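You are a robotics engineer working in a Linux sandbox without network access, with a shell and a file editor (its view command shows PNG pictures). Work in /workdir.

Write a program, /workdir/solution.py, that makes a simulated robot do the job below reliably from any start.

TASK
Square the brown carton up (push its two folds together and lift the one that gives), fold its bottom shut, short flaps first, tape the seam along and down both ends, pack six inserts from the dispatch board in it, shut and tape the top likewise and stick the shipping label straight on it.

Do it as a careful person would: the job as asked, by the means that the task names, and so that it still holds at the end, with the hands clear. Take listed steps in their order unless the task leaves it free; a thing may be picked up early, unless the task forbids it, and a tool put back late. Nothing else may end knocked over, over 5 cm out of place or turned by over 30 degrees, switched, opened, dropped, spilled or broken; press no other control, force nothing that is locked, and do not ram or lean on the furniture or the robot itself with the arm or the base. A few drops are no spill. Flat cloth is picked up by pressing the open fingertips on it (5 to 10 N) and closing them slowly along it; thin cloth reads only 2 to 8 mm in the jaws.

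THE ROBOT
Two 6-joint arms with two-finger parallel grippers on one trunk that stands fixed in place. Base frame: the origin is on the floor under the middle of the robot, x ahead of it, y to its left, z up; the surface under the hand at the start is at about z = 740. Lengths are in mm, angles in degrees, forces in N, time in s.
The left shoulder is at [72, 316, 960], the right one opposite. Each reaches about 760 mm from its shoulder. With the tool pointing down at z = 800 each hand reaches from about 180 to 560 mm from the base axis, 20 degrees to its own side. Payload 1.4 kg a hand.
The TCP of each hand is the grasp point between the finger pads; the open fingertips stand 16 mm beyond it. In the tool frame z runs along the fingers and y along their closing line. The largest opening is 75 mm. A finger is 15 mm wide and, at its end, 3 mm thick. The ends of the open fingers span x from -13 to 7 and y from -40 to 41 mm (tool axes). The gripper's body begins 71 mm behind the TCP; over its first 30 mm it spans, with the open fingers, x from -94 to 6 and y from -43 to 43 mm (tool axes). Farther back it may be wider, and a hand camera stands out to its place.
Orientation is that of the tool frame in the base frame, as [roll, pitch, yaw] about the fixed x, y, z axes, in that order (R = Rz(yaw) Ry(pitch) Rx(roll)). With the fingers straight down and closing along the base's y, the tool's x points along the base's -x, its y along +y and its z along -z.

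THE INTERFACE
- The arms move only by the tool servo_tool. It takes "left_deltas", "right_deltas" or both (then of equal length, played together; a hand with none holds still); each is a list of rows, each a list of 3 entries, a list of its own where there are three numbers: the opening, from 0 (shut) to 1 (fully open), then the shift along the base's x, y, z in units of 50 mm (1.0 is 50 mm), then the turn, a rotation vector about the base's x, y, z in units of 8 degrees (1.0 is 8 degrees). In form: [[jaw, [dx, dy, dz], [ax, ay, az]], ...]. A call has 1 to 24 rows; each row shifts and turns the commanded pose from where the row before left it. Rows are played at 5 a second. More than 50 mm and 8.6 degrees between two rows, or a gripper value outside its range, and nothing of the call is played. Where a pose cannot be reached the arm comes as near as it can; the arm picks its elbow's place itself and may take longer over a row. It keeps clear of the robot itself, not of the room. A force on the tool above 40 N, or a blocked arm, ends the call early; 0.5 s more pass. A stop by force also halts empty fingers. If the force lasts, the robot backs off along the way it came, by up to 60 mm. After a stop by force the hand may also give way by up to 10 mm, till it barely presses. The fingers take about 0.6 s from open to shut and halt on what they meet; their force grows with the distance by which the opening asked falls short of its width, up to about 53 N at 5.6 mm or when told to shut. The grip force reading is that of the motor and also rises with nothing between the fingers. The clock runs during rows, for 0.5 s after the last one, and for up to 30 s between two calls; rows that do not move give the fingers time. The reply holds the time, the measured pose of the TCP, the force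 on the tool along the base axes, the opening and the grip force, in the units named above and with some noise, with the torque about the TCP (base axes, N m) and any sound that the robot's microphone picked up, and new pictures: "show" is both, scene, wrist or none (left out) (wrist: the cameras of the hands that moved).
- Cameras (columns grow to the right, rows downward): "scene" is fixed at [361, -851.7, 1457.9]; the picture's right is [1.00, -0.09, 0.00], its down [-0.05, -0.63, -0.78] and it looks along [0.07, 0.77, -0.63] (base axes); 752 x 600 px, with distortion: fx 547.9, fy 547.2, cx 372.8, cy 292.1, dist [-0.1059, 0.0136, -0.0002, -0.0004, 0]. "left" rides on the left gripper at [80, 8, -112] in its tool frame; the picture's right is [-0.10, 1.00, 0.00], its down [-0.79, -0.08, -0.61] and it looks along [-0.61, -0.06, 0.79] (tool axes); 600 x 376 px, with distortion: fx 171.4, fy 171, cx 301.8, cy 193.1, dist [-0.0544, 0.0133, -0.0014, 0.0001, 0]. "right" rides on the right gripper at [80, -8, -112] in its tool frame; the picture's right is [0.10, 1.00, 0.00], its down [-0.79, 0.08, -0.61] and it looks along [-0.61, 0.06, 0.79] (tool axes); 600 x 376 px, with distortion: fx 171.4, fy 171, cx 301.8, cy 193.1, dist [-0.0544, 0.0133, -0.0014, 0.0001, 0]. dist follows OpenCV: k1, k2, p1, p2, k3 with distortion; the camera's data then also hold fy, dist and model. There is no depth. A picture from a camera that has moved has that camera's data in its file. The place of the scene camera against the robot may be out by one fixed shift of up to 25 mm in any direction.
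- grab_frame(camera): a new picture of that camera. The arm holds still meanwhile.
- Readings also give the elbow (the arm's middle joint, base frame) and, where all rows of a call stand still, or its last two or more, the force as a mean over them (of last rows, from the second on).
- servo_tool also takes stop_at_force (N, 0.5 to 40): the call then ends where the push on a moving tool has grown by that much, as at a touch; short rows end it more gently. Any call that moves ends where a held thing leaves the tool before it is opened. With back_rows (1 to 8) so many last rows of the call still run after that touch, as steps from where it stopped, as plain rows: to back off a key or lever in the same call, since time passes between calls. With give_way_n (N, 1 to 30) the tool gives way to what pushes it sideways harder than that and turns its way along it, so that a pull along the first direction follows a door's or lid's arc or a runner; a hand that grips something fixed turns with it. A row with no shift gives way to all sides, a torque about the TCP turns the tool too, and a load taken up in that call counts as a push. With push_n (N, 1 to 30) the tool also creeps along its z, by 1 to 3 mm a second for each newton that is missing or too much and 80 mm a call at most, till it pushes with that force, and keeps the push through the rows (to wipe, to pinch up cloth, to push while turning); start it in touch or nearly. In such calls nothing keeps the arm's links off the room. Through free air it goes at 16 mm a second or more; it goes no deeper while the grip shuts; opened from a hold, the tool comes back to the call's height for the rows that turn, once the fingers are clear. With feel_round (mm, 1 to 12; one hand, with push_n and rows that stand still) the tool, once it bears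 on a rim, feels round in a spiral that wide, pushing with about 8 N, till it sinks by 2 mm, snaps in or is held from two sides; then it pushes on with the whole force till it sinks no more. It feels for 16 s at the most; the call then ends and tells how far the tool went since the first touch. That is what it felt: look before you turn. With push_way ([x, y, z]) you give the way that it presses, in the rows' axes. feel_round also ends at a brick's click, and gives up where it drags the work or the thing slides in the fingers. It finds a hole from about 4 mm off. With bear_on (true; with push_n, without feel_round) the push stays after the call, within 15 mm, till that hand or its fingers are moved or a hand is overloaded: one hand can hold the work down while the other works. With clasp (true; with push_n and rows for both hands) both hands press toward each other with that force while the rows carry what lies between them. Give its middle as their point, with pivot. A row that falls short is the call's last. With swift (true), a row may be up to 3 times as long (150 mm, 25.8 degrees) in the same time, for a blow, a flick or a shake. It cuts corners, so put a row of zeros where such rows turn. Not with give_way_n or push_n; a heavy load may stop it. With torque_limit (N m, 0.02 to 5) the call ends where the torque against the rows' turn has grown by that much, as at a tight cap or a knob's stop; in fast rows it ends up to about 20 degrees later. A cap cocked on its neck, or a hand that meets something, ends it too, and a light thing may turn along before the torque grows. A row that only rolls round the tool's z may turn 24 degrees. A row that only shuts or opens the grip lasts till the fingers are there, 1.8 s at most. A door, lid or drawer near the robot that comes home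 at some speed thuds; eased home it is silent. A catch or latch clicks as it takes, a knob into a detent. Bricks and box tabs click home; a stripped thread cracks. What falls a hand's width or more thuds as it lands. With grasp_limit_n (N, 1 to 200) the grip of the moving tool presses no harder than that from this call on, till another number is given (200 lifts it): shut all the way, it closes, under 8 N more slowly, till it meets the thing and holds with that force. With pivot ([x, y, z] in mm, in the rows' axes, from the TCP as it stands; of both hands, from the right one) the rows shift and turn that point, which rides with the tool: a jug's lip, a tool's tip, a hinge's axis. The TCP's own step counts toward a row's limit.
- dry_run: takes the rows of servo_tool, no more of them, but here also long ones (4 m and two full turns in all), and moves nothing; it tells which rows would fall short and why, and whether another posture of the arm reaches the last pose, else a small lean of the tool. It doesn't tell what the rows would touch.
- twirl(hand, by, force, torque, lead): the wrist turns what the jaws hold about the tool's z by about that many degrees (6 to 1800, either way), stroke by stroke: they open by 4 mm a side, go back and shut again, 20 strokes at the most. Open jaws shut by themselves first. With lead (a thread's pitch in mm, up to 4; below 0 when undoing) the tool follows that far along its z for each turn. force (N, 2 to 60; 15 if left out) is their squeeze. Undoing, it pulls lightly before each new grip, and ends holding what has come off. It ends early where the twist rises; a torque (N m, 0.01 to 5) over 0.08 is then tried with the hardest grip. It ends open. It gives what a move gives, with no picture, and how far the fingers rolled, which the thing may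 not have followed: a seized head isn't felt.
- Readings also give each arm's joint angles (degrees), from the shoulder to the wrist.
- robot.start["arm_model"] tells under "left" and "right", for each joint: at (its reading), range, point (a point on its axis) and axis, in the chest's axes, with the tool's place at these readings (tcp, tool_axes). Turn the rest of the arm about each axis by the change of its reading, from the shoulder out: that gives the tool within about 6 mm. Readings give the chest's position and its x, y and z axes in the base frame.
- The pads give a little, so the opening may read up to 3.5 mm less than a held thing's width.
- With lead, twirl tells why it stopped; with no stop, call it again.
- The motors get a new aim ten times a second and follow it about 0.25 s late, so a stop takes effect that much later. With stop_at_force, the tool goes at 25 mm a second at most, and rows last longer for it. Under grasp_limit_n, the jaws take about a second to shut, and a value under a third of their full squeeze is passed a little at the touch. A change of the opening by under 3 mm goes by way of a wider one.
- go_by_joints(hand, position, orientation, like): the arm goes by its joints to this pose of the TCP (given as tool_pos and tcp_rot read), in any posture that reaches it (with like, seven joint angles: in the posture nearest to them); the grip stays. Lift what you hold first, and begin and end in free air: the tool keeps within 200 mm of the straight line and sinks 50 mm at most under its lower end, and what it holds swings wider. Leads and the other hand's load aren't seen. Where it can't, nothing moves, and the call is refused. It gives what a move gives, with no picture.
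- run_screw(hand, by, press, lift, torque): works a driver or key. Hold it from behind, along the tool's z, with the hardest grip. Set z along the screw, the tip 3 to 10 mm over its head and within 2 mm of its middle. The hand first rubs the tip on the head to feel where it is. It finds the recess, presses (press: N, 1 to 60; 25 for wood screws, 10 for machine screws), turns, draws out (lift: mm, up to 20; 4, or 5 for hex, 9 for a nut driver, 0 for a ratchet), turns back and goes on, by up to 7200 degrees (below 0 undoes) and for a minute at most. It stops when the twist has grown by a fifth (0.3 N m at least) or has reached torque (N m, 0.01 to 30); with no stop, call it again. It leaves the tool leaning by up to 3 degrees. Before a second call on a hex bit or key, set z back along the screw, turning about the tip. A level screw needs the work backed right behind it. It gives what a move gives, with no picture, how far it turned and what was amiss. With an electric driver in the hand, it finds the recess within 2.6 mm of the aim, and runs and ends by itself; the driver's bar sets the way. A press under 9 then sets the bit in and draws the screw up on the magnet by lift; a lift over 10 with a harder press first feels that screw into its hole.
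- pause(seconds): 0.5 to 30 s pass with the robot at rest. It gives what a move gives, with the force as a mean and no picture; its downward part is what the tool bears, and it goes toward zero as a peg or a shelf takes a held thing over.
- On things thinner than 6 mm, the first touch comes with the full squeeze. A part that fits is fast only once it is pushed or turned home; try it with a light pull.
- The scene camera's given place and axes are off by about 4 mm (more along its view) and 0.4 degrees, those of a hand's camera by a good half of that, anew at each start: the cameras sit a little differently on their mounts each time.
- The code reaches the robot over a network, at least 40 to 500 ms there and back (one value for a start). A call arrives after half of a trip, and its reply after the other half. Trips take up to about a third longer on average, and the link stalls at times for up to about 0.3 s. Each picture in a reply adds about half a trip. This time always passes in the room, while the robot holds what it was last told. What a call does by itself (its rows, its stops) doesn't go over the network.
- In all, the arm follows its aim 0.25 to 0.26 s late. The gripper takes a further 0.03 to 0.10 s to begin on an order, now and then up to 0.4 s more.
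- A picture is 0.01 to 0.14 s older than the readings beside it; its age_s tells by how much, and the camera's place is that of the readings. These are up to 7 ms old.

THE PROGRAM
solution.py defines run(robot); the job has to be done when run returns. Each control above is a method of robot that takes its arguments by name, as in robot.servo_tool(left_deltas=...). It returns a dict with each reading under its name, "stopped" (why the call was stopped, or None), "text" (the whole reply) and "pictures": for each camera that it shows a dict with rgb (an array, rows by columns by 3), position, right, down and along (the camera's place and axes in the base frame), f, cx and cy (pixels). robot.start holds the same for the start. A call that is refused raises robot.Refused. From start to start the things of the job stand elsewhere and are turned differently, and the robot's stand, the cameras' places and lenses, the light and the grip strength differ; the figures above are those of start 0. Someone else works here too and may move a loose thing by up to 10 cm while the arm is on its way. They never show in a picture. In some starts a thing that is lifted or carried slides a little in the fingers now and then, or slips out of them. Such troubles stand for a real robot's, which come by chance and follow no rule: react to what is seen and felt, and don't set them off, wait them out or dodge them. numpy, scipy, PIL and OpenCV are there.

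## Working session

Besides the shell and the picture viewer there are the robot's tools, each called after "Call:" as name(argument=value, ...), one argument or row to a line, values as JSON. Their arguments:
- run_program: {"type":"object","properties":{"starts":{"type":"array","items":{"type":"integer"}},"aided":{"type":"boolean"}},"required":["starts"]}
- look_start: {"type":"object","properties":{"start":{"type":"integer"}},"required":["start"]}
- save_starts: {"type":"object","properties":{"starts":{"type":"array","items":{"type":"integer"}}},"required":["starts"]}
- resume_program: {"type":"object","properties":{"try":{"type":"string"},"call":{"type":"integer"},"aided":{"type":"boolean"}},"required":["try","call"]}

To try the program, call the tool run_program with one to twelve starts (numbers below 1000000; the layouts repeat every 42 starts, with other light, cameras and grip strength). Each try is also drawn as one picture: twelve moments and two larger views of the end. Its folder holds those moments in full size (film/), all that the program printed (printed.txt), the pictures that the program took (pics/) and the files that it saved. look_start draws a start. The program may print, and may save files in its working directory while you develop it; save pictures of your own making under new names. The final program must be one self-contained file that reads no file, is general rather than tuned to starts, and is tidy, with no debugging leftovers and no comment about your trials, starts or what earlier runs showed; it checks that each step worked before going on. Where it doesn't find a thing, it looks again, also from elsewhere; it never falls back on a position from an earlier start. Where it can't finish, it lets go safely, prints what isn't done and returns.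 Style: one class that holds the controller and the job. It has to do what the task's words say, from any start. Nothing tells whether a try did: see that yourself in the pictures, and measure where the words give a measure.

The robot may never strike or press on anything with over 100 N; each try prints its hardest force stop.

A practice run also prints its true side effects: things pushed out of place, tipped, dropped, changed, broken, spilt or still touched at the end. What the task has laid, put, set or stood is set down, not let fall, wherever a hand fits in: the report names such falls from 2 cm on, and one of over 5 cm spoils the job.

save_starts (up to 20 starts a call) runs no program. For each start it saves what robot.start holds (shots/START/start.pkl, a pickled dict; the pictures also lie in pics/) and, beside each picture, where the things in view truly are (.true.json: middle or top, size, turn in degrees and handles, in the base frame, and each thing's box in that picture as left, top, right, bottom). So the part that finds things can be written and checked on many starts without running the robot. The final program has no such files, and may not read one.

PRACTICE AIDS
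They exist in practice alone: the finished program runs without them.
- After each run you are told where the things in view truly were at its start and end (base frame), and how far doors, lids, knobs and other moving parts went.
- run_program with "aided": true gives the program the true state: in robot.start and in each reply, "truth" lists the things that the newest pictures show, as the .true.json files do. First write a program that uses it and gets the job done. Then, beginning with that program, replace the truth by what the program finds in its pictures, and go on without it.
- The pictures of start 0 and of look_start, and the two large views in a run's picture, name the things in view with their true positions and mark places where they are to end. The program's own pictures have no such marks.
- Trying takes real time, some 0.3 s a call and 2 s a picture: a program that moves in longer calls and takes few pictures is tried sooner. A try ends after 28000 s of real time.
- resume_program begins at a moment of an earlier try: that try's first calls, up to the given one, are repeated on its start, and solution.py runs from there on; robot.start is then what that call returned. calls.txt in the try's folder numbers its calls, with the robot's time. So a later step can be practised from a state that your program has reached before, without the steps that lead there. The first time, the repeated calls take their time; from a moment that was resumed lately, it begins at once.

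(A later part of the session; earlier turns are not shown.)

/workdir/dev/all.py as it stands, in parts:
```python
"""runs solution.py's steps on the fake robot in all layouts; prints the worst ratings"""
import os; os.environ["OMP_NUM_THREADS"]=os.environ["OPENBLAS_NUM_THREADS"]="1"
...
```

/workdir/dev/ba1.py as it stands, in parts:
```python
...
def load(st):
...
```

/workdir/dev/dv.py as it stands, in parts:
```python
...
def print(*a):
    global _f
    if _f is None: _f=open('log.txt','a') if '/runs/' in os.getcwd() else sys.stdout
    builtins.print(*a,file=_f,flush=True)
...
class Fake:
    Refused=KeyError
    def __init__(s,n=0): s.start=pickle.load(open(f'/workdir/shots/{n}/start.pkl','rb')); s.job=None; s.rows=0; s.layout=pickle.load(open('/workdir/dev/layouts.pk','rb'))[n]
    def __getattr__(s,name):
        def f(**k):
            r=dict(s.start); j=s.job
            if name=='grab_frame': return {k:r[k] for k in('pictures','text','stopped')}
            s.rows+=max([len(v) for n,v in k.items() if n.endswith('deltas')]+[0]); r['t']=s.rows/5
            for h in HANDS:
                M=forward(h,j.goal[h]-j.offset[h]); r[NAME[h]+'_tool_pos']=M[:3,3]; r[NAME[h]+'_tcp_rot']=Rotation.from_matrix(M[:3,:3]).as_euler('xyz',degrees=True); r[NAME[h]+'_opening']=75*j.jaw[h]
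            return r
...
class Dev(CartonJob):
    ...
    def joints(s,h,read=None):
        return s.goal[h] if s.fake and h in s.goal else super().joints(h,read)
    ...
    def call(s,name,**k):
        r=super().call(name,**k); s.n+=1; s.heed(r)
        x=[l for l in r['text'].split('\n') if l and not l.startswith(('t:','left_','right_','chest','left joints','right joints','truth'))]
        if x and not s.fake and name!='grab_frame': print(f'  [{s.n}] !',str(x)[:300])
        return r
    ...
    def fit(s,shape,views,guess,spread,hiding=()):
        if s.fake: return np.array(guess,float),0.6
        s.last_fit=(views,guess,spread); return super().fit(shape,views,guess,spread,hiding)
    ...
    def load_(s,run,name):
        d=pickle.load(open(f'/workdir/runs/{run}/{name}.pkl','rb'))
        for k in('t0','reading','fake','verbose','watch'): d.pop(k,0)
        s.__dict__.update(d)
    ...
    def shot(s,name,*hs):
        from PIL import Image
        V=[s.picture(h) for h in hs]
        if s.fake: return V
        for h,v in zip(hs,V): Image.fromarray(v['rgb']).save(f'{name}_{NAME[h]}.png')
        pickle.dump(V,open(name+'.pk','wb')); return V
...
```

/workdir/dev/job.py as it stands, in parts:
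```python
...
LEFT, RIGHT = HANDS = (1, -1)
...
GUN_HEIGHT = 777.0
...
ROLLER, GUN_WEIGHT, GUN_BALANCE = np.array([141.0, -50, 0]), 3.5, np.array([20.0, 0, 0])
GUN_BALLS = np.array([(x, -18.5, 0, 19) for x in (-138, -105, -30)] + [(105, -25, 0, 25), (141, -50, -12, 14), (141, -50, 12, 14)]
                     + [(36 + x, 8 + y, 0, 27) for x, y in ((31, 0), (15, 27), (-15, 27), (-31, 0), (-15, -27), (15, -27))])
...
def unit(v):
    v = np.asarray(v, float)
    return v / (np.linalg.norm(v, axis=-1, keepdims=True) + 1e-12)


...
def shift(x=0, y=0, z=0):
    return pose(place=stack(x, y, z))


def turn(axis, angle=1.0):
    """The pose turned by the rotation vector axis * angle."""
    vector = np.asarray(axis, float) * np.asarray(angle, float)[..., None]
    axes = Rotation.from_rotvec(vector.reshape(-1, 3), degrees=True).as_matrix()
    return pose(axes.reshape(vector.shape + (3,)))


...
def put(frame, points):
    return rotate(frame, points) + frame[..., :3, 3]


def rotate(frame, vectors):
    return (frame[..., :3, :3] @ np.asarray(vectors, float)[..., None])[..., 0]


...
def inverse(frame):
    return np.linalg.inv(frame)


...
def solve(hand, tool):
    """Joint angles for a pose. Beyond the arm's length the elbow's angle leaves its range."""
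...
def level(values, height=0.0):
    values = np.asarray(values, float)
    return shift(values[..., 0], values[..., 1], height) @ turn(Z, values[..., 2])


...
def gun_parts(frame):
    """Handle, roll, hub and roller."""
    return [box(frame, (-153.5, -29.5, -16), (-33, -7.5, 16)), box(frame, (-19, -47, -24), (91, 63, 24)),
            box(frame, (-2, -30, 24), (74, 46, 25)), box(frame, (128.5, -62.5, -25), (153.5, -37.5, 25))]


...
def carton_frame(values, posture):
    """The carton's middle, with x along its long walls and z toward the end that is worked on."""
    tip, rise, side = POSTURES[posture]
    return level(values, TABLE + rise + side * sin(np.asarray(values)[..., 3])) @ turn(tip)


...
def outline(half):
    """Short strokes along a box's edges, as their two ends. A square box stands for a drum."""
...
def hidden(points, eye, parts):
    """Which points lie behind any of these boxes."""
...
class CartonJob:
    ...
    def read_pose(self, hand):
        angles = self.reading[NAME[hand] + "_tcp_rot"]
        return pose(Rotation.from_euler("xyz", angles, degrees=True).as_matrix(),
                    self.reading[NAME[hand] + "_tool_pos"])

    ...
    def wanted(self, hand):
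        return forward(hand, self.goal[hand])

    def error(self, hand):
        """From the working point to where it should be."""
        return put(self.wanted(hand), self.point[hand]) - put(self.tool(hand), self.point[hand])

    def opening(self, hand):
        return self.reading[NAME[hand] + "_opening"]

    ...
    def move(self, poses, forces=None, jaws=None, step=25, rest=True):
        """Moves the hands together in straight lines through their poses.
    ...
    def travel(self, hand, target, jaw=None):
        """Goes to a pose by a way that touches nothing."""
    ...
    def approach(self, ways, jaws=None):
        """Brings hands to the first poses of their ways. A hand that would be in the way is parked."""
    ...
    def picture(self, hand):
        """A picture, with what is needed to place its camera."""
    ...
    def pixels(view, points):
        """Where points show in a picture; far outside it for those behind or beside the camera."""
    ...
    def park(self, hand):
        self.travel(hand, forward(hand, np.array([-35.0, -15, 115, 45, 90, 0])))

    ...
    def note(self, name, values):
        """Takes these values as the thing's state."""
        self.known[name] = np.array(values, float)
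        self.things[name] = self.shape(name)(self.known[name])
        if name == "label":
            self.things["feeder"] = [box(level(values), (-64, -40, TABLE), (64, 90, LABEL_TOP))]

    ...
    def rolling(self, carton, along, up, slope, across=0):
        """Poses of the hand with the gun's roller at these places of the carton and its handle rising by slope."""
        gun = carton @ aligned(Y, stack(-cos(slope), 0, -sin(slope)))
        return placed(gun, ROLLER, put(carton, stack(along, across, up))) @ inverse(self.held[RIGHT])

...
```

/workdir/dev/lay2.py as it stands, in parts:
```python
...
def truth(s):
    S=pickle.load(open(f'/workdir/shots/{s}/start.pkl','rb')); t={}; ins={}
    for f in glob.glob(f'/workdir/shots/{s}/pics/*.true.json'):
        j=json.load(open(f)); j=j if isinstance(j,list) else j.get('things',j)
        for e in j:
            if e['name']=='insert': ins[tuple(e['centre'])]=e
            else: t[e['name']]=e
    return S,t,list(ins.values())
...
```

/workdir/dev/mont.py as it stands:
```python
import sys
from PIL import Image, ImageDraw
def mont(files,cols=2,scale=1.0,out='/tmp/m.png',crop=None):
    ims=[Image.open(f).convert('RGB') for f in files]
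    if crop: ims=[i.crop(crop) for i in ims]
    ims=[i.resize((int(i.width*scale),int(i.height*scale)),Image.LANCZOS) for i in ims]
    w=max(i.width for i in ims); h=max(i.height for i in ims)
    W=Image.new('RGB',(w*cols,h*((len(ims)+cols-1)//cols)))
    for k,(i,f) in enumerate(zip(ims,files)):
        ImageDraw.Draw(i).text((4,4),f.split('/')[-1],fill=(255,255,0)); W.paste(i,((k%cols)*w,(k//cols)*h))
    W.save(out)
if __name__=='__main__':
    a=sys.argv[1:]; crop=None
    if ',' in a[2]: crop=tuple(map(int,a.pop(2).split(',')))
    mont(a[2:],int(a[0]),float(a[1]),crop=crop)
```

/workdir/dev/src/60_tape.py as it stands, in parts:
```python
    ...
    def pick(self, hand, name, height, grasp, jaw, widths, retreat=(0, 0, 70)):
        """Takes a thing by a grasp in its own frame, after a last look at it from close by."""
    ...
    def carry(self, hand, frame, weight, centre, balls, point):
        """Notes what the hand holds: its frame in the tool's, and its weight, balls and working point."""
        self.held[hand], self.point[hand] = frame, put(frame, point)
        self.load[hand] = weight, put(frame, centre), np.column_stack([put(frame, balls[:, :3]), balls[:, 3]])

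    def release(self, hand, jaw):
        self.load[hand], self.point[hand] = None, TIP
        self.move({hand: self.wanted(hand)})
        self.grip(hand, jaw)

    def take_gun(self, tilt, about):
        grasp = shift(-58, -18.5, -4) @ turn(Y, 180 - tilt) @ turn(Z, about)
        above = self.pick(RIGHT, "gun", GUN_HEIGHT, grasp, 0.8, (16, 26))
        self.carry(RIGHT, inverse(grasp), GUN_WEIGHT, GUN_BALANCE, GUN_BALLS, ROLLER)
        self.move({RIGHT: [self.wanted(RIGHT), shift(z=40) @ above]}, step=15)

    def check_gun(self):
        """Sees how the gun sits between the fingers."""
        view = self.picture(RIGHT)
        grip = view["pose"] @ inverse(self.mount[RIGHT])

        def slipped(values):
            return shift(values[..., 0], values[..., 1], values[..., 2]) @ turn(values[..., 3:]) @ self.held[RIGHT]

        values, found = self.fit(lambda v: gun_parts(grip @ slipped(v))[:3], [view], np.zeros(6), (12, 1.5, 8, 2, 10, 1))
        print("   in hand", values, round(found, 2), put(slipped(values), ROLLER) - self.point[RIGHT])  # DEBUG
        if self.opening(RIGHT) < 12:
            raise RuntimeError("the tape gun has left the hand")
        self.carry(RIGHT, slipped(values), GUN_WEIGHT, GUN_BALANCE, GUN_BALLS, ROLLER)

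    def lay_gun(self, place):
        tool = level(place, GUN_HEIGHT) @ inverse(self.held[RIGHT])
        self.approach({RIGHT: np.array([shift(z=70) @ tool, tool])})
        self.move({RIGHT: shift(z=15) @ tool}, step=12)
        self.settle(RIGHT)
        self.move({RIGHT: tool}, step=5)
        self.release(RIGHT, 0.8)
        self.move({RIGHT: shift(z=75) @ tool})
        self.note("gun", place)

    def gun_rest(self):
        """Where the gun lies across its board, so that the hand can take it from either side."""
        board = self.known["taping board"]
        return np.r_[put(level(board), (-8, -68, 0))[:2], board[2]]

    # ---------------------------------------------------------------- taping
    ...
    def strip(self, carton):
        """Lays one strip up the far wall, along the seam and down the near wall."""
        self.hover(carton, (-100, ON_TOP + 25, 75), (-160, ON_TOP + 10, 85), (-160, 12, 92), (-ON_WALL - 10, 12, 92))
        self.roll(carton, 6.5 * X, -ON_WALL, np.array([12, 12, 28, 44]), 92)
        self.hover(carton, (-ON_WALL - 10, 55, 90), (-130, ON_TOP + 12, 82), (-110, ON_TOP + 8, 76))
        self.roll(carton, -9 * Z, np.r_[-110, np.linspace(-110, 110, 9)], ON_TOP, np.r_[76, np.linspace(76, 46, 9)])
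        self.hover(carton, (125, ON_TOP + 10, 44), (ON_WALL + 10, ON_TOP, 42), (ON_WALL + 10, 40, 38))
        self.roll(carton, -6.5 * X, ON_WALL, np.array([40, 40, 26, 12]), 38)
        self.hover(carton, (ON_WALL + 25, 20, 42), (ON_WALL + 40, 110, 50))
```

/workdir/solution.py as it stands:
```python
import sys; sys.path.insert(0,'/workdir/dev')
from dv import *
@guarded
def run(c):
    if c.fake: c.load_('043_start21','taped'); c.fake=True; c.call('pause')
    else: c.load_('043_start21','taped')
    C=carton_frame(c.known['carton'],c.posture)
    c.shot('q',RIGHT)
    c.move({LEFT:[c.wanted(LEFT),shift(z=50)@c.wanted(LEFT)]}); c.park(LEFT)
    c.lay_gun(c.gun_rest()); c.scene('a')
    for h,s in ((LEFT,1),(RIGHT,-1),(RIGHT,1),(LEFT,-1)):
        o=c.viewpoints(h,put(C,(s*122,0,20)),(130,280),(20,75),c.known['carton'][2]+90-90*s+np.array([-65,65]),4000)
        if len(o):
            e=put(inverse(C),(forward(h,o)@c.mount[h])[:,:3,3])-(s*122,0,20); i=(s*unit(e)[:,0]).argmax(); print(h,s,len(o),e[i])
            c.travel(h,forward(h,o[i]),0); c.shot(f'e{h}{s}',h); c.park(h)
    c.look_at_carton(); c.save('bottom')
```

View /tmp/m.png

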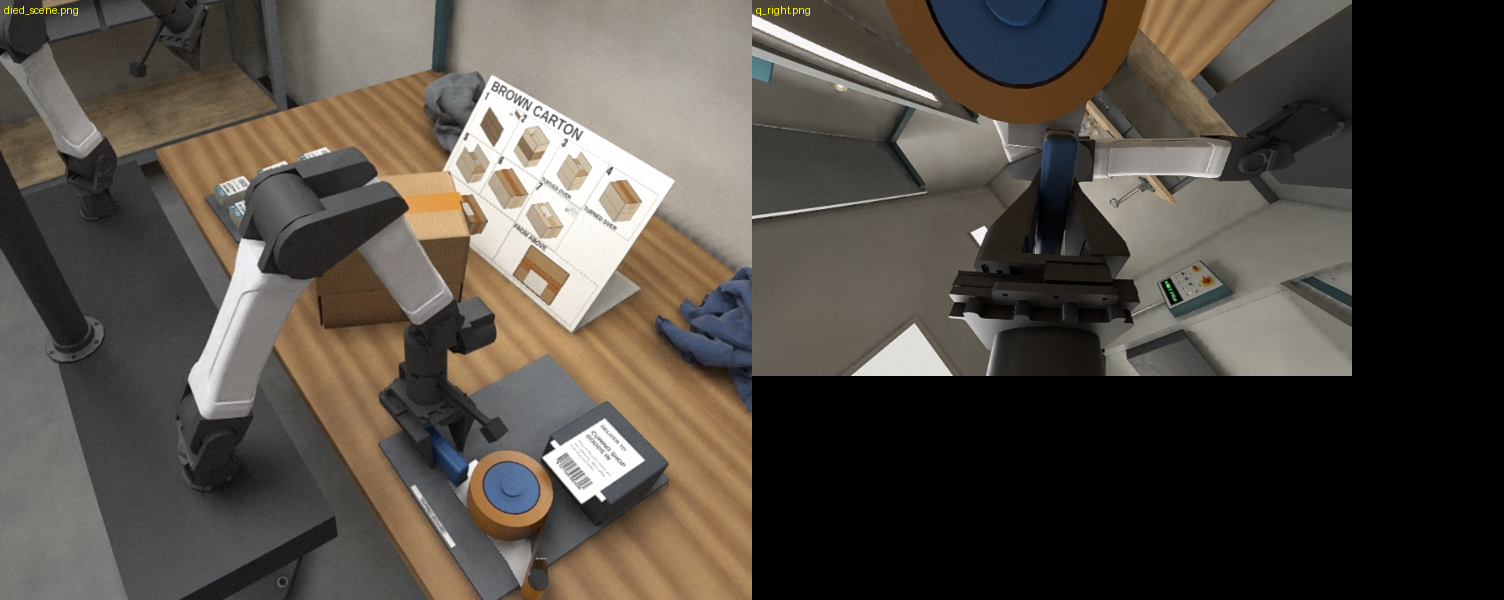

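```bash
cd /workdir; cat > /tmp/t.py <<'E'
import sys; sys.path.insert(0,'/workdir/dev')
from dv import *
c=Dev(Fake(21)); c.load_('042_start21','gun'); c.fake=False
H=inverse(shift(-58,-18.5,-4)@turn(Y,170)@turn(Z,180))
ims=[]
def parts(frame): return gun_parts(frame)[1:3]
for f in ('042_start21/g','043_start21/h','043_start21/k','044_start21/q'):
    v=pickle.load(open(f'runs/{f}.pk','rb'))[-1]
    grip=v['pose']@inverse(c.mount[RIGHT])
    sl=lambda values: shift(values[...,0],values[...,1],values[...,2])@turn(values[...,3:])@H
    for tilt in (-8,-4,0,4):
        val,fo=c.fit(lambda x:parts(grip@sl(x)),[v],[0,0,0,0,tilt,0],(15,2,15,2,0,2))
        print(f,tilt,val,round(fo,3),'hub',put(sl(val),(36,8,24))-put(H,(36,8,24)),'roller',put(sl(val),ROLLER)-put(H,ROLLER))
        if tilt==0:
            im=cv2.resize(v['rgb'][:190,120:440],None,fx=2,fy=2,interpolation=cv2.INTER_CUBIC); pp=gun_parts(grip@sl(val))
            for fr,h in pp:
                P=put(fr,outline(h)[0]); P=P[~hidden(P,v['pose'][:3,3],pp)]
                for p in c.pixels(v,P)-(120,0): cv2.circle(im,tuple((2*p+.5).astype(int).tolist()),1,(0,255,0),-1)
            ims.append(im)
cv2.imwrite('/tmp/m.png',np.vstack([np.hstack(ims[:2]),np.hstack(ims[2:])])[...,::-1])
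E
python3 /tmp/t.py
```

```text
042_start21/g -8 [ 3.8 -1.1 -9.5  0.7 -8.   0.6] 0.568 hub [ 4.7 -0.   3.9] roller [-2.8  0.4 17.9]
042_start21/g -4 [ 4.8  0.  -6.  -1.  -4.  -0.1] 0.565 hub [ 5.4 -0.2  1.3] roller [2.3 0.4 7.1]
042_start21/g 0 [ 5.5  0.2  0.1 -0.3  0.  -0.2] 0.526 hub [ 5.4 -0.2  0.2] roller [ 5.6 -0.3 -0.1]
042_start21/g 4 [ 6.2 -1.9  4.7 -0.8  4.   0.9] 0.48 hub [ 5.6 -0.5 -1.7] roller [ 7.3  1.6 -9.5]
043_start21/h -8 [ 3.7  0.4 -6.2  2.  -8.  -0.7] 0.492 hub [ 4.  -0.6  6.5] roller [-2.2 -3.6 22. ]
043_start21/h -4 [ 3.8 -0.8 -3.7  1.  -4.   0.7] 0.467 hub [4.6 0.5 2.7] roller [ 0.8  0.8 10.5]
043_start21/h 0 [ 4.6 -0.6  1.9  0.8  0.   0.5] 0.455 hub [4.8 0.4 1.5] roller [4.3 0.5 2.3]
043_start21/h 4 [ 6.1  0.3  5.8 -0.2  4.   0.1] 0.425 hub [ 5.1  0.5 -0.9] roller [ 7.7  0.8 -8.1]
043_start21/k -8 [ 4.4  0.5 -9.9  0.1 -8.  -0.1] 0.452 hub [4.9 0.2 3.7] roller [-1.7 -0.1 17.2]
043_start21/k -4 [ 4.7  0.4 -4.9 -0.3 -4.  -0.1] 0.452 hub [5.2 0.1 2.1] roller [2.2 0.2 8.5]
043_start21/k 0 [ 5.3  0.5  1.2  0.   0.  -0.2] 0.439 hub [5.2 0.1 1.1] roller [ 5.4 -0.3  1.2]
043_start21/k 4 [ 6.2  0.6  7.   0.5  4.  -0.2] 0.396 hub [ 5.   0.3 -0. ] roller [ 8.  -0.4 -6.6]
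044_start21/q -8 [ 5.6  0.4 -7.5 -0.2 -8.   0.4] 0.421 hub [6.4 1.1 6.2] roller [-0.8  1.9 19.4]
044_start21/q -4 [ 6.1  1.2 -1.7 -0.2 -4.  -0.2] 0.415 hub [6.5 0.9 5.2] roller [ 3.6  0.7 11.8]
044_start21/q 0 [ 6.5  2.   4.4 -0.2  0.  -0.7] 0.401 hub [6.2 0.8 4.5] roller [ 6.9 -0.3  4.3]
044_start21/q 4 [ 7.5  2.   9.8 -0.1  4.  -0.8] 0.361 hub [6.1 0.6 3. ] roller [ 9.6 -0.8 -4.1]
```

View /tmp/m.png

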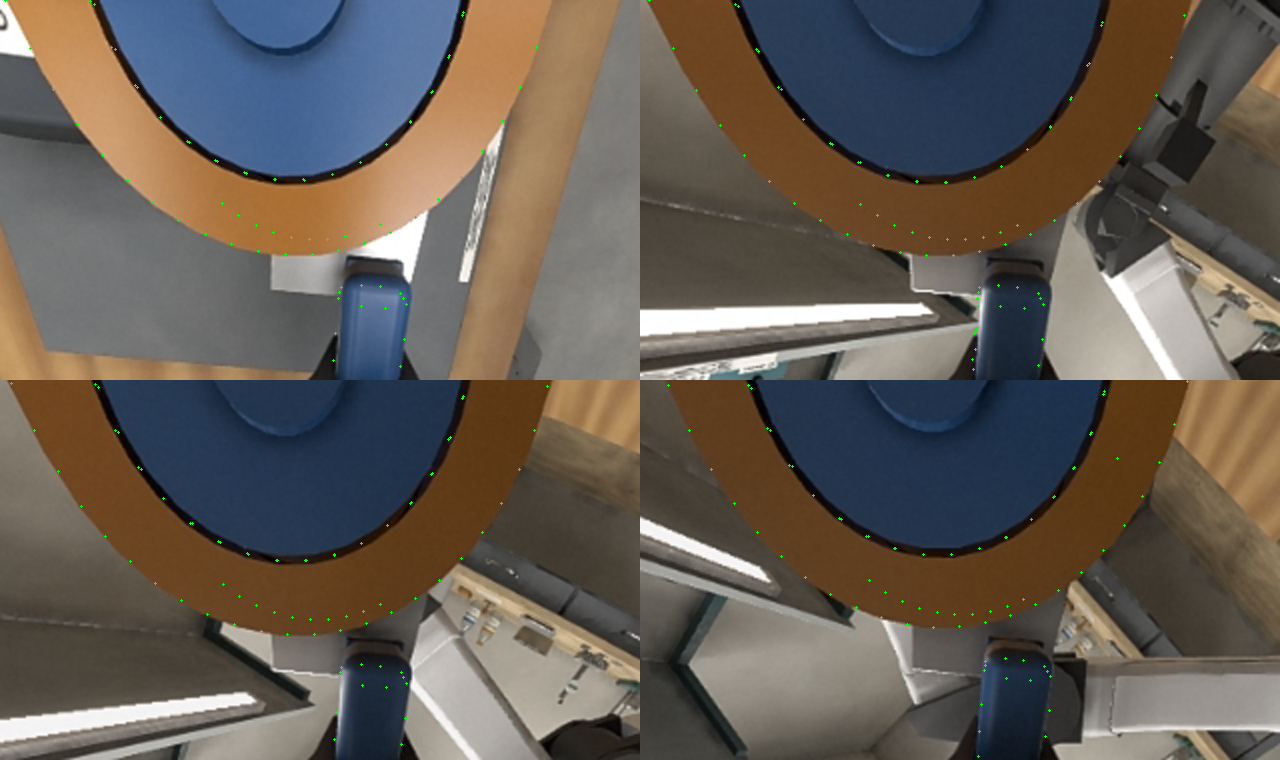

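```bash
cd /workdir; python3 - <<'E'
p='/workdir/dev/src/60_tape.py'; s=open(p).read()
a=s.index("    def release(");b=s.index("    def gun_rest(")
s=s[:a]+'''    def release(self, hand, jaw):
        """Lets the held thing sink onto what is under it, and opens the hand."""
        self.load[hand], self.point[hand] = None, TIP
        self.move({hand: self.wanted(hand)})
        self.grip(hand, jaw)

    def take_gun(self, tilt, about):
        grasp = shift(-58, -18.5, -1) @ turn(Y, 180 - tilt) @ turn(Z, about)
        above = self.pick(RIGHT, "gun", GUN_HEIGHT, grasp, 0.7, (16, 26))
        self.carry(RIGHT, inverse(grasp), GUN_WEIGHT, GUN_BALANCE, GUN_BALLS, ROLLER)
        if about:
            self.check_gun((12, 8, 0))
        self.move({RIGHT: [self.wanted(RIGHT), shift(z=40) @ above]}, step=15)

    def check_gun(self, spread=(12, 0, 12)):
        """Sees how far the gun has slid along the tool's x and z, and turned about its y."""
        view = self.picture(RIGHT)
        grip = view["pose"] @ inverse(self.mount[RIGHT])

        def slid(values):
            return shift(values[..., 0], 0, values[..., 1]) @ turn(Y, values[..., 2]) @ self.held[RIGHT]

        def rings(values):
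            return [(grip @ slid(values) @ shift(36, 8, 24), np.array([radius, radius, 0.1])) for radius in (55, 38)]

        values, found = self.fit(rings, [view], np.zeros(3), spread)
        print("   in hand", values, round(found, 2), put(slid(values), ROLLER) - self.point[RIGHT])  # DEBUG
        if self.opening(RIGHT) < 12:
            raise RuntimeError("the tape gun has left the hand")
        self.carry(RIGHT, slid(values), GUN_WEIGHT, GUN_BALANCE, GUN_BALLS, ROLLER)

    def lay_gun(self, place):
        tool = level(place, GUN_HEIGHT) @ inverse(self.held[RIGHT])
        self.approach({RIGHT: np.array([shift(z=60) @ tool, tool])})
        self.move({RIGHT: [shift(z=20) @ tool, shift(z=7) @ tool]}, step=8)
        self.release(RIGHT, 0.7)
        self.move({RIGHT: shift(z=75) @ tool})
        self.note("gun", place)

'''+s[b:]
s=s.replace("np.array([12, 12, 28, 44]), 92)","np.array([10, 10, 21, 32]), 92)").replace("np.array([40, 40, 26, 12]), 38)","np.array([34, 34, 22, 10]), 38)").replace("(ON_WALL + 10, 40, 38)","(ON_WALL + 10, 34, 38)")
open(p,'w').write(s)
s=open('solution.py').read()
s=s.replace("    c.shot('q',RIGHT)\n","    c.carry(RIGHT,shift(5.5,0,1)@inverse(shift(-58,-18.5,-4)@turn(Y,170)@turn(Z,180)),GUN_WEIGHT,GUN_BALANCE,GUN_BALLS,ROLLER); c.check_gun(); c.verbose=True\n")
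open('solution.py','w').write(s)
E
bash dev/fake 21 | tail -3
```

```text
-1 -1 1 [-99.3 210.3  95.3]
-1 1 512 [197.6  35.8 117.8]
   look carton [452.9 -40.5 156.2  88.6  90.   90.   90.   90.    0.    0.    0.    0. ] 0.6
```

Call:
resume_program(
  try="043_start21",
  call=393,
  aided=false,
)

```text
start 21: the program ran to its end; ended at 800 s after 27 calls; force stops 0; side effects: none; picture: runs/045_start21/film.png
truly, at the start (base frame, mm): insert middle [332.0, 259.0, 765.0], turned 91.0 degrees; brown carton inside top [428.0, 14.0, 828.0], turned -116.0 degrees; insert middle [532.0, 349.0, 765.0], turned 90.0 degrees; insert middle [433.0, 263.0, 765.0], turned 92.0 degrees; insert middle [535.0, 267.0, 765.0], turned 93.0 degrees; insert middle [328.0, 341.0, 765.0], turned 93.0 degrees; insert middle [430.0, 345.0, 765.0], turned 94.0 degrees; shipping label middle [495.0, -529.0, 823.0], turned -91.0 degrees; brown carton back bottom flap middle [308.0, -117.0, 752.0], turned to 0.0 degrees (shut 90.0, open 0.0); brown carton front bottom flap middle [383.0, 36.0, 742.0], turned to 0.0 degrees (shut 90.0, open 0.0); brown carton right bottom flap middle [296.0, -150.0, 745.0], turned to -0.0 degrees (shut 90.0, open 0.0); brown carton left bottom flap middle [402.0, 65.0, 749.0], turned to 0.0 degrees (shut 90.0, open 0.0); brown carton back wall middle [393.0, -158.0, 752.0], turned to 178.0 degrees (shut 90.0, open 0.0); dispatch board middle [436.0, 304.0, 744.0], turned 92.0 degrees; brown carton right wall middle [377.0, -190.0, 745.0], turned to 2.0 degrees (shut 90.0, open 0.0); brown carton left wall middle [483.0, 26.0, 749.0], turned to 2.0 degrees (shut 90.0, open 0.0)
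truly, at the end (base frame, mm): brown carton middle [432.0, -126.0, 876.0], turned -24.0 degrees; insert middle [332.0, 259.0, 765.0], turned 91.0 degrees; brown carton inside top [467.0, -47.0, 921.0], turned -24.0 degrees; insert middle [532.0, 349.0, 765.0], turned 90.0 degrees; insert middle [433.0, 263.0, 765.0], turned 92.0 degrees; insert middle [535.0, 267.0, 765.0], turned 93.0 degrees; insert middle [328.0, 341.0, 765.0], turned 93.0 degrees; insert middle [430.0, 345.0, 765.0], turned 94.0 degrees; shipping label middle [496.0, -529.0, 823.0], turned -91.0 degrees; brown carton front bottom flap middle [450.0, -87.0, 927.0], turned to 90.1 degrees (shut 90.0, open 0.0); brown carton left bottom flap middle [398.0, -18.0, 923.0], turned to 90.1 degrees (shut 90.0, open 0.0); brown carton back bottom flap middle [491.0, -10.0, 927.0], turned to 90.3 degrees (shut 90.0, open 0.0); brown carton left wall middle [359.0, 1.0, 876.0], turned to 87.7 degrees (shut 90.0, open 0.0); brown carton back wall middle [508.0, 30.0, 876.0], turned to 92.3 degrees (shut 90.0, open 0.0); brown carton right bottom flap middle [543.0, -79.0, 923.0], turned to 90.5 degrees (shut 90.0, open 0.0); brown carton front top flap middle [433.0, -126.0, 783.0], turned to 0.8 degrees (shut 90.0, open 0.0)
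truly, parts that move: brown carton back bottom flap turns from 90 (shut) to 0 (open) degrees: 0 at the start, 0 to 90.3 on the way, 90.3 at the end; brown carton front bottom flap turns from 90 (shut) to 0 (open) degrees: 0 at the start, 0 to 90.1 on the way, 90.1 at the end; brown carton right bottom flap turns from 90 (shut) to 0 (open) degrees: -0 at the start, -0 to 90.5 on the way, 90.5 at the end; brown carton left bottom flap turns from 90 (shut) to 0 (open) degrees: 0 at the start, 0 to 90.1 on the way, 90.1 at the end; brown carton back wall turns from 90 (shut) to 0 (open) degrees: 178 at the start, 92.3 to 178 on the way, 92.3 at the end; brown carton right wall turns from 90 (shut) to 0 (open) degrees: 2 at the start, 2 to 87.7 on the way, 87.7 at the end; brown carton left wall turns from 90 (shut) to 0 (open) degrees: 2 at the start, 2 to 87.7 on the way, 87.7 at the end; brown carton left top flap turns from 90 (shut) to 0 (open) degrees: 0.8 at the start, 0.8 to 0.8 on the way, 0.8 at the end
```

```bash
cd /workdir; J=0 bash dev/lg 130 ; python3 dev/mont.py 2 1 runs/045_start21/e*.png
```

```text
# 045_start21
 in hand [0.1 0 -3] 0.34 [-1.8 0 10.4]
[395] run:9 t=722 | l p[444.6 12.4 978.3] e[-3.2 -1.4 8.1] o0
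[402] lay_gun:1265 t=744 | r p[340.2 -596.7 822.5] e[-8.3 12.7 -38.5] o22
[403] release:1234 t=745 | r p[374.4 -396.8 781] e[-13.4 17.1 -17.3] o22
[405] lay_gun:1267 t=749 | r p[353.9 -377.3 825.6] e[7.2 -2.4 6.2] o53
 true [457.9 -38.5 876 -203.7] bB=90 bW=92 fB=90 lB=90 lW=88 rB=90 tilt 90
1 1 1009 [189 -7.7 69.4]
-1 -1 1 [-69.5 131 205.9]
-1 1 527 [190.4 52.6 73.2]
 look carton [459 -38.5 158.6 87.1 90.3 89.9 87.1 89.6 0 0 0 0] 0.44
 true [457.9 -38.5 876 -203.7] bB=90 bW=92 fB=90 lB=90 lW=88 rB=90 tilt 90
== checkpoint bottom call 420 t 799.1 real 126
```

View /tmp/m.png

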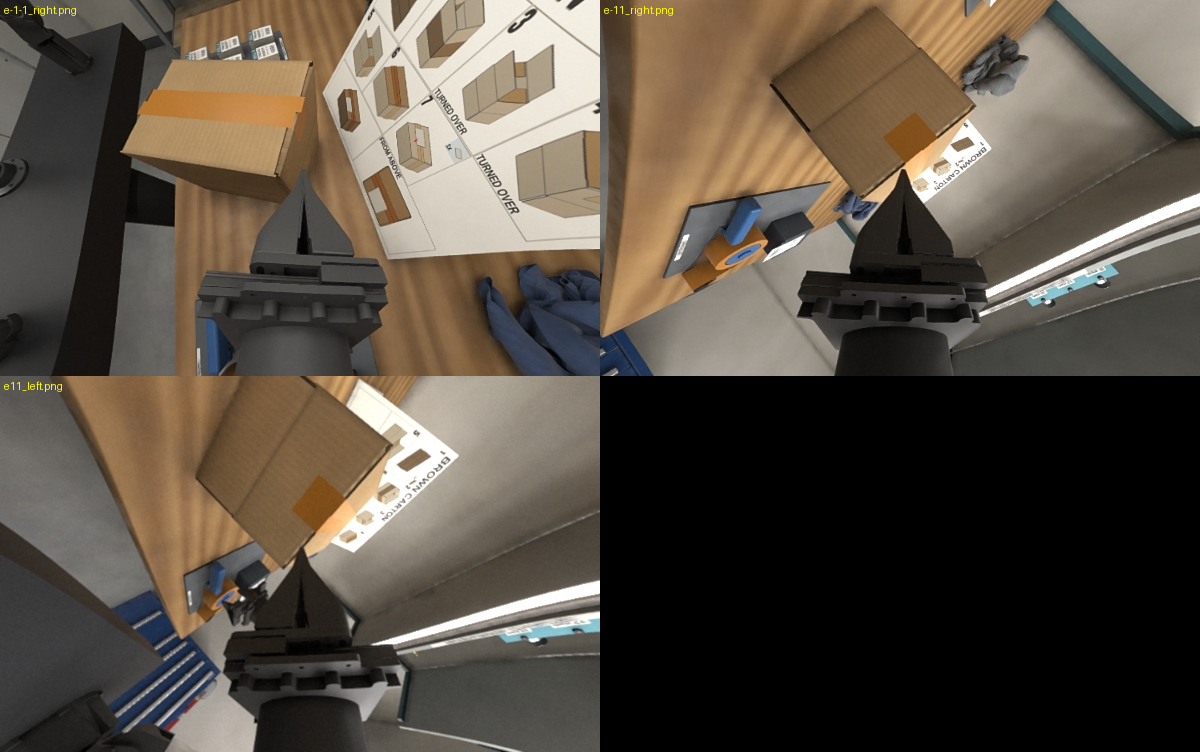

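```bash
cd /workdir; cat > solution.py <<'E'
import sys; sys.path.insert(0,'/workdir/dev')
from dv import *
@guarded
def run(c):
    c.load_('043_start21','taped')
    c.carry(RIGHT,shift(5.5,0,1)@inverse(shift(-58,-18.5,-4)@turn(Y,170)@turn(Z,180)),GUN_WEIGHT,GUN_BALANCE,GUN_BALLS,ROLLER); c.check_gun()
    c.move({LEFT:[c.wanted(LEFT),shift(z=50)@c.wanted(LEFT)]}); c.park(LEFT)
    f=c.send
    def send(a,j):
        f(a,j); h=RIGHT; rd=solve(h,c.read_pose(h))
        print(c.n,'goal',c.goal[h].round(),'miss',c.goal[h]-c.joints(h),'cmd-read',solve(h,c.command[h])-rd,'trim',c.trim[h],'e',c.error(h),'F',c.reading['right_ft_force'],'ja',np.delete(c.reading['right_joint angles'],2)-rd)
    c.send=send
    c.lay_gun(c.gun_rest())
E
bash dev/build
```

```text
(no output)
```

Call:
resume_program(
  try="043_start21",
  call=393,
  aided=false,
)

```text
start 21: the program ran to its end; ended at 750 s after 12 calls; force stops 0; side effects: none; picture: runs/046_start21/film.png
truly, at the start (base frame, mm): insert middle [332.0, 259.0, 765.0], turned 91.0 degrees; brown carton inside top [428.0, 14.0, 828.0], turned -116.0 degrees; insert middle [532.0, 349.0, 765.0], turned 90.0 degrees; insert middle [433.0, 263.0, 765.0], turned 92.0 degrees; insert middle [535.0, 267.0, 765.0], turned 93.0 degrees; insert middle [328.0, 341.0, 765.0], turned 93.0 degrees; insert middle [430.0, 345.0, 765.0], turned 94.0 degrees; shipping label middle [495.0, -529.0, 823.0], turned -91.0 degrees; brown carton back bottom flap middle [308.0, -117.0, 752.0], turned to 0.0 degrees (shut 90.0, open 0.0); brown carton front bottom flap middle [383.0, 36.0, 742.0], turned to 0.0 degrees (shut 90.0, open 0.0); brown carton right bottom flap middle [296.0, -150.0, 745.0], turned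 to -0.0 degrees (shut 90.0, open 0.0); brown carton left bottom flap middle [402.0, 65.0, 749.0], turned to 0.0 degrees (shut 90.0, open 0.0); brown carton back wall middle [393.0, -158.0, 752.0], turned to 178.0 degrees (shut 90.0, open 0.0); dispatch board middle [436.0, 304.0, 744.0], turned 92.0 degrees; brown carton right wall middle [377.0, -190.0, 745.0], turned to 2.0 degrees (shut 90.0, open 0.0); brown carton left wall middle [483.0, 26.0, 749.0], turned to 2.0 degrees (shut 90.0, open 0.0)
truly, at the end (base frame, mm): brown carton middle [432.0, -126.0, 876.0], turned -24.0 degrees; insert middle [332.0, 259.0, 765.0], turned 91.0 degrees; brown carton inside top [467.0, -47.0, 921.0], turned -24.0 degrees; insert middle [532.0, 349.0, 765.0], turned 90.0 degrees; insert middle [433.0, 263.0, 765.0], turned 92.0 degrees; insert middle [535.0, 267.0, 765.0], turned 93.0 degrees; insert middle [328.0, 341.0, 765.0], turned 93.0 degrees; insert middle [430.0, 345.0, 765.0], turned 94.0 degrees; shipping label middle [496.0, -529.0, 823.0], turned -91.0 degrees; blue tape gun middle [368.0, -455.0, 777.0], turned -92.0 degrees; taping board middle [451.0, -459.0, 744.0], turned -91.0 degrees; label feeder middle [522.0, -530.0, 785.0], turned -91.0 degrees; brown carton front top flap middle [433.0, -126.0, 783.0], turned to 0.8 degrees (shut 90.0, open 0.0); dispatch board middle [436.0, 304.0, 744.0], turned 92.0 degrees; brown carton front bottom flap middle [450.0, -87.0, 927.0], turned to 90.1 degrees (shut 90.0, open 0.0); brown carton right wall middle [582.0, -97.0, 876.0], turned to 87.7 degrees (shut 90.0, open 0.0)
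truly, parts that move: brown carton back bottom flap turns from 90 (shut) to 0 (open) degrees: 0 at the start, 0 to 90.3 on the way, 90.3 at the end; brown carton front bottom flap turns from 90 (shut) to 0 (open) degrees: 0 at the start, 0 to 90.1 on the way, 90.1 at the end; brown carton right bottom flap turns from 90 (shut) to 0 (open) degrees: -0 at the start, -0 to 90.5 on the way, 90.5 at the end; brown carton left bottom flap turns from 90 (shut) to 0 (open) degrees: 0 at the start, 0 to 90.1 on the way, 90.1 at the end; brown carton back wall turns from 90 (shut) to 0 (open) degrees: 178 at the start, 92.3 to 178 on the way, 92.3 at the end; brown carton right wall turns from 90 (shut) to 0 (open) degrees: 2 at the start, 2 to 87.7 on the way, 87.7 at the end; brown carton left wall turns from 90 (shut) to 0 (open) degrees: 2 at the start, 2 to 87.7 on the way, 87.7 at the end; brown carton left top flap turns from 90 (shut) to 0 (open) degrees: 0.8 at the start, 0.8 to 0.8 on the way, 0.8 at the end
```

```bash
cd /workdir; J=0 bash dev/lg 260
```

```text
# 046_start21
 in hand [0.1 0 -3] 0.34 [-1.8 0 10.4]
398 goal [0 17 124 39 103 -90] miss [-0.3 0.6 0.3 0.7 -0.1 -0] cmd-read [-0.4 0.2 -0.2 0.5 2.9 -0.5] trim [0 -0.2 -0.5 -0.2 0.2 -0.2] e [-7.4 -1.4 -3.8] F [-0.6, 2.0, -1.1] ja [0 -0 -0 0 0 -0]
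399 goal [0 17 124 39 103 -90] miss [-0.3 0.5 0.2 0.7 -0.5 0] cmd-read [-0.6 0.5 -0.1 1 3 -0.1] trim [-0.2 0.3 -0.2 0.4 0.1 -0.2] e [-6.7 -0.2 -4.8] F [-0.4, 1.6, -0.8] ja [-0 -0 -0.1 0.1 0 -0]
400 goal [0 17 124 39 103 -90] miss [-0.3 0.1 0.2 0.6 -1.1 -0] cmd-read [-0.8 0.5 0.1 1.5 1.9 -0.1] trim [-0.5 0.7 -0 1 0.1 -0.2] e [-5.3 1.5 -6.6] F [-2.7, 1.4, 1.4] ja [0 0 -0 0.1 -0 0]
401 goal [0 17 124 39 103 -90] miss [-0.2 0.1 0.3 0.5 -1.2 -0] cmd-read [-1 0.2 0.4 1.8 1 -0.1] trim [-0.7 0.8 0.1 1.4 -0.8 -0.2] e [-5.3 1.9 -7.3] F [-0.6, 1.9, 0.1] ja [-0 -0.1 -0 0 -0 -0.1]
402 goal [0 26 127 27 103 -90] miss [-0.1 1.4 0.7 0.7 -5.9 -0.6] cmd-read [-0.9 1.9 0.8 1.2 -3.2 -0.7] trim [-0.7 0.8 0.1 1.4 -0.8 -0.2] e [-8.9 12.7 -37.5] F [-1.6, 2.2, 6.0] ja [-0 0.1 -0 -0 -0 -0]
403 goal [0 26 127 27 103 -90] miss [-0.1 1 0.7 1 -6.1 -0.8] cmd-read [-0.9 2.3 1.3 1.9 -6.6 -0.9] trim [-0.7 0.8 0.1 1.4 -0.8 -0.2] e [-12.7 16.8 -17.1] F [-1.7, 2.7, 10.0] ja [0 0 -0 0 -0 -0]
404 goal [0 26 127 27 103 -90] miss [-0 -0.7 -0.2 -0.2 0.4 -0.7] cmd-read [-0.8 0.6 0.4 0.7 -0.8 -0.8] trim [-0.7 0.8 0.1 1.4 -0.8 -0.2] e [5.1 -1.2 4.5] F [-0.3, 0.6, 0.7] ja [-0 0 -0 -0 0 0.1]
405 goal [0 15 122 42 103 -90] miss [0.7 -0.5 -0.6 -1.1 1 -0] cmd-read [-0.1 -0.1 -0.9 0.8 -0.2 -0.2] trim [-0.7 0.8 0.1 1.4 -0.8 -0.2] e [10.8 0.7 5.8] F [-0.4, 0.1, -1.5] ja [0.1 0.1 0 0 -0 0]
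```

```bash
cd /workdir; ls runs/046_start21/film; python3 dev/mont.py 3 1.2 250,200,620,600 $(ls runs/046_start21/film/*.png | sed -n '6,11p')
```

```text
00_717s.png
01_717s.png
02_717s.png
03_717s.png
04_717s.png
05_717s.png
06_750s.png
07_750s.png
08_750s.png
09_750s.png
10_750s.png
11_750s.png
```

View /tmp/m.png

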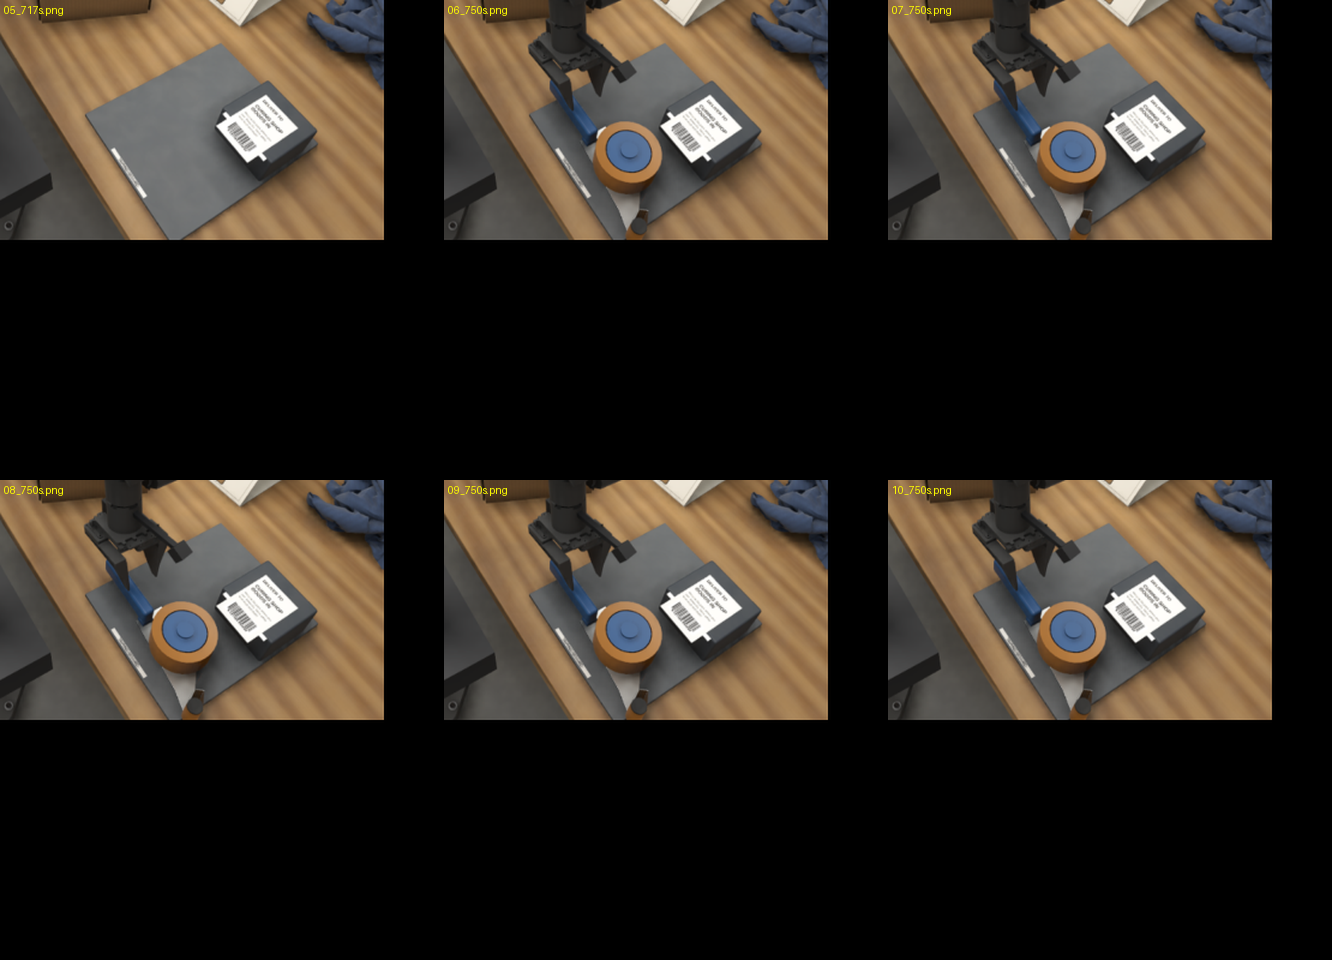

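```bash
cd /workdir; cat > solution.py <<'E'
import sys; sys.path.insert(0,'/workdir/dev')
from dv import *
@guarded
def run(c):
    c.load_('045_start21','bottom')
    def t(tag):
        c.check_gun(); c.call('grab_frame',camera='scene'); g=c.truth['blue tape gun']; G=c.tool(RIGHT)@c.held[RIGHT]; v=np.subtract(g['centre'],g['handles'][0])
        print(tag,'true',put(c.gauge,g['centre']),'rise',round(np.degrees(np.arcsin(v[2]/np.linalg.norm(v))),1),g['tilt'],'| model',G[:3,3],round(np.degrees(np.arcsin(unit(rotate(G,(93,18.5,0)))[2])),1),c.opening(RIGHT),c.reading['right_grip_force'])
    c.take_gun(10,180); t('up'); c.call('pause',seconds=10); t('10s')
    C=carton_frame(c.known['carton'],c.posture)
    c.approach({RIGHT:c.rolling(C,-45,np.array([135]),65,30)}); t('hover')
    tool=level(c.gun_rest(),GUN_HEIGHT)@inverse(c.held[RIGHT]); c.travel(RIGHT,shift(z=80)@tool); t('back'); c.lay_gun(c.gun_rest())
E
bash dev/build
```

```text
(no output)
```

Call:
resume_program(
  try="045_start21",
  call=420,
  aided=true,
)

```text
start 21: the program ran to its end; ended at 866 s after 33 calls; force stops 0; side effects: none; picture: runs/047_start21/film.png
truly, at the start (base frame, mm): insert middle [332.0, 259.0, 765.0], turned 91.0 degrees; brown carton inside top [428.0, 14.0, 828.0], turned -116.0 degrees; insert middle [532.0, 349.0, 765.0], turned 90.0 degrees; insert middle [433.0, 263.0, 765.0], turned 92.0 degrees; insert middle [535.0, 267.0, 765.0], turned 93.0 degrees; insert middle [328.0, 341.0, 765.0], turned 93.0 degrees; insert middle [430.0, 345.0, 765.0], turned 94.0 degrees; shipping label middle [495.0, -529.0, 823.0], turned -91.0 degrees; brown carton back bottom flap middle [308.0, -117.0, 752.0], turned to 0.0 degrees (shut 90.0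, open 0.0); brown carton front bottom flap middle [383.0, 36.0, 742.0], turned to 0.0 degrees (shut 90.0, open 0.0); brown carton right bottom flap middle [296.0, -150.0, 745.0], turned to -0.0 degrees (shut 90.0, open 0.0); brown carton left bottom flap middle [402.0, 65.0, 749.0], turned to 0.0 degrees (shut 90.0, open 0.0); brown carton back wall middle [393.0, -158.0, 752.0], turned to 178.0 degrees (shut 90.0, open 0.0); dispatch board middle [436.0, 304.0, 744.0], turned 92.0 degrees; brown carton right wall middle [377.0, -190.0, 745.0], turned to 2.0 degrees (shut 90.0, open 0.0); brown carton left wall middle [483.0, 26.0, 749.0], turned to 2.0 degrees (shut 90.0, open 0.0)
truly, at the end (base frame, mm): brown carton middle [432.0, -126.0, 876.0], turned -24.0 degrees; insert middle [332.0, 259.0, 765.0], turned 91.0 degrees; brown carton inside top [467.0, -47.0, 921.0], turned -24.0 degrees; insert middle [532.0, 349.0, 765.0], turned 90.0 degrees; insert middle [433.0, 263.0, 765.0], turned 92.0 degrees; insert middle [535.0, 267.0, 765.0], turned 93.0 degrees; insert middle [328.0, 341.0, 765.0], turned 93.0 degrees; insert middle [430.0, 345.0, 765.0], turned 94.0 degrees; shipping label middle [496.0, -530.0, 823.0], turned -91.0 degrees; blue tape gun middle [376.0, -451.0, 777.0], turned -86.0 degrees; taping board middle [452.0, -459.0, 744.0], turned -91.0 degrees; brown carton left bottom flap middle [398.0, -18.0, 923.0], turned to 90.1 degrees (shut 90.0, open 0.0); brown carton back bottom flap middle [491.0, -10.0, 927.0], turned to 90.3 degrees (shut 90.0, open 0.0); brown carton left wall middle [359.0, 1.0, 876.0], turned to 87.7 degrees (shut 90.0, open 0.0); brown carton back wall middle [508.0, 30.0, 876.0], turned to 92.3 degrees (shut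 90.0, open 0.0); label feeder middle [522.0, -530.0, 785.0], turned -91.0 degrees
truly, parts that move: brown carton back bottom flap turns from 90 (shut) to 0 (open) degrees: 0 at the start, 0 to 90.3 on the way, 90.3 at the end; brown carton front bottom flap turns from 90 (shut) to 0 (open) degrees: 0 at the start, 0 to 90.1 on the way, 90.1 at the end; brown carton right bottom flap turns from 90 (shut) to 0 (open) degrees: -0 at the start, -0 to 90.5 on the way, 90.5 at the end; brown carton left bottom flap turns from 90 (shut) to 0 (open) degrees: 0 at the start, 0 to 90.1 on the way, 90.1 at the end; brown carton back wall turns from 90 (shut) to 0 (open) degrees: 178 at the start, 92.3 to 178 on the way, 92.3 at the end; brown carton right wall turns from 90 (shut) to 0 (open) degrees: 2 at the start, 2 to 87.7 on the way, 87.7 at the end; brown carton left wall turns from 90 (shut) to 0 (open) degrees: 2 at the start, 2 to 87.7 on the way, 87.7 at the end; brown carton left top flap turns from 90 (shut) to 0 (open) degrees: 0.8 at the start, 0.8 to 0.8 on the way, 0.8 at the end
```

```bash
cd /workdir; J=0 bash dev/lg 260
```

```text
# 047_start21
 look gun [367.9 -447 -89.2] 0.54
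 look gun [368.2 -447 -89.2] 0.57
 in hand [-2.1 1.4 0] 0.53 [-2.1 0 1.4]
 in hand [0.5 0 0.2] 0.62 [0.6 0 -0.7]
up true [366 -442.7 884] rise -0.6 1 | model [366.9 -444.5 884.2] 0.1 22.0 50.8
 in hand [0.1 0 -0] 0.64 [0.1 0 0]
10s true [367 -443.7 885] rise -0.6 1 | model [367.7 -444.3 885.2] 0.1 22.0 50.2
 in hand [-0.3 0 -0.5] 0.66 [-0.6 0 1.5]
hover true [470.9 -76.6 1168] rise -54.1 91 | model [477 -75.5 1161] -53.7 22.0 50.7
 in hand [0.3 0 0.5] 0.64 [0.6 0 -1.8]
back true [384.8 -436.2 859] rise -1.2 2 | model [383.8 -438.2 858.7] -0.4 22.0 49.8
```

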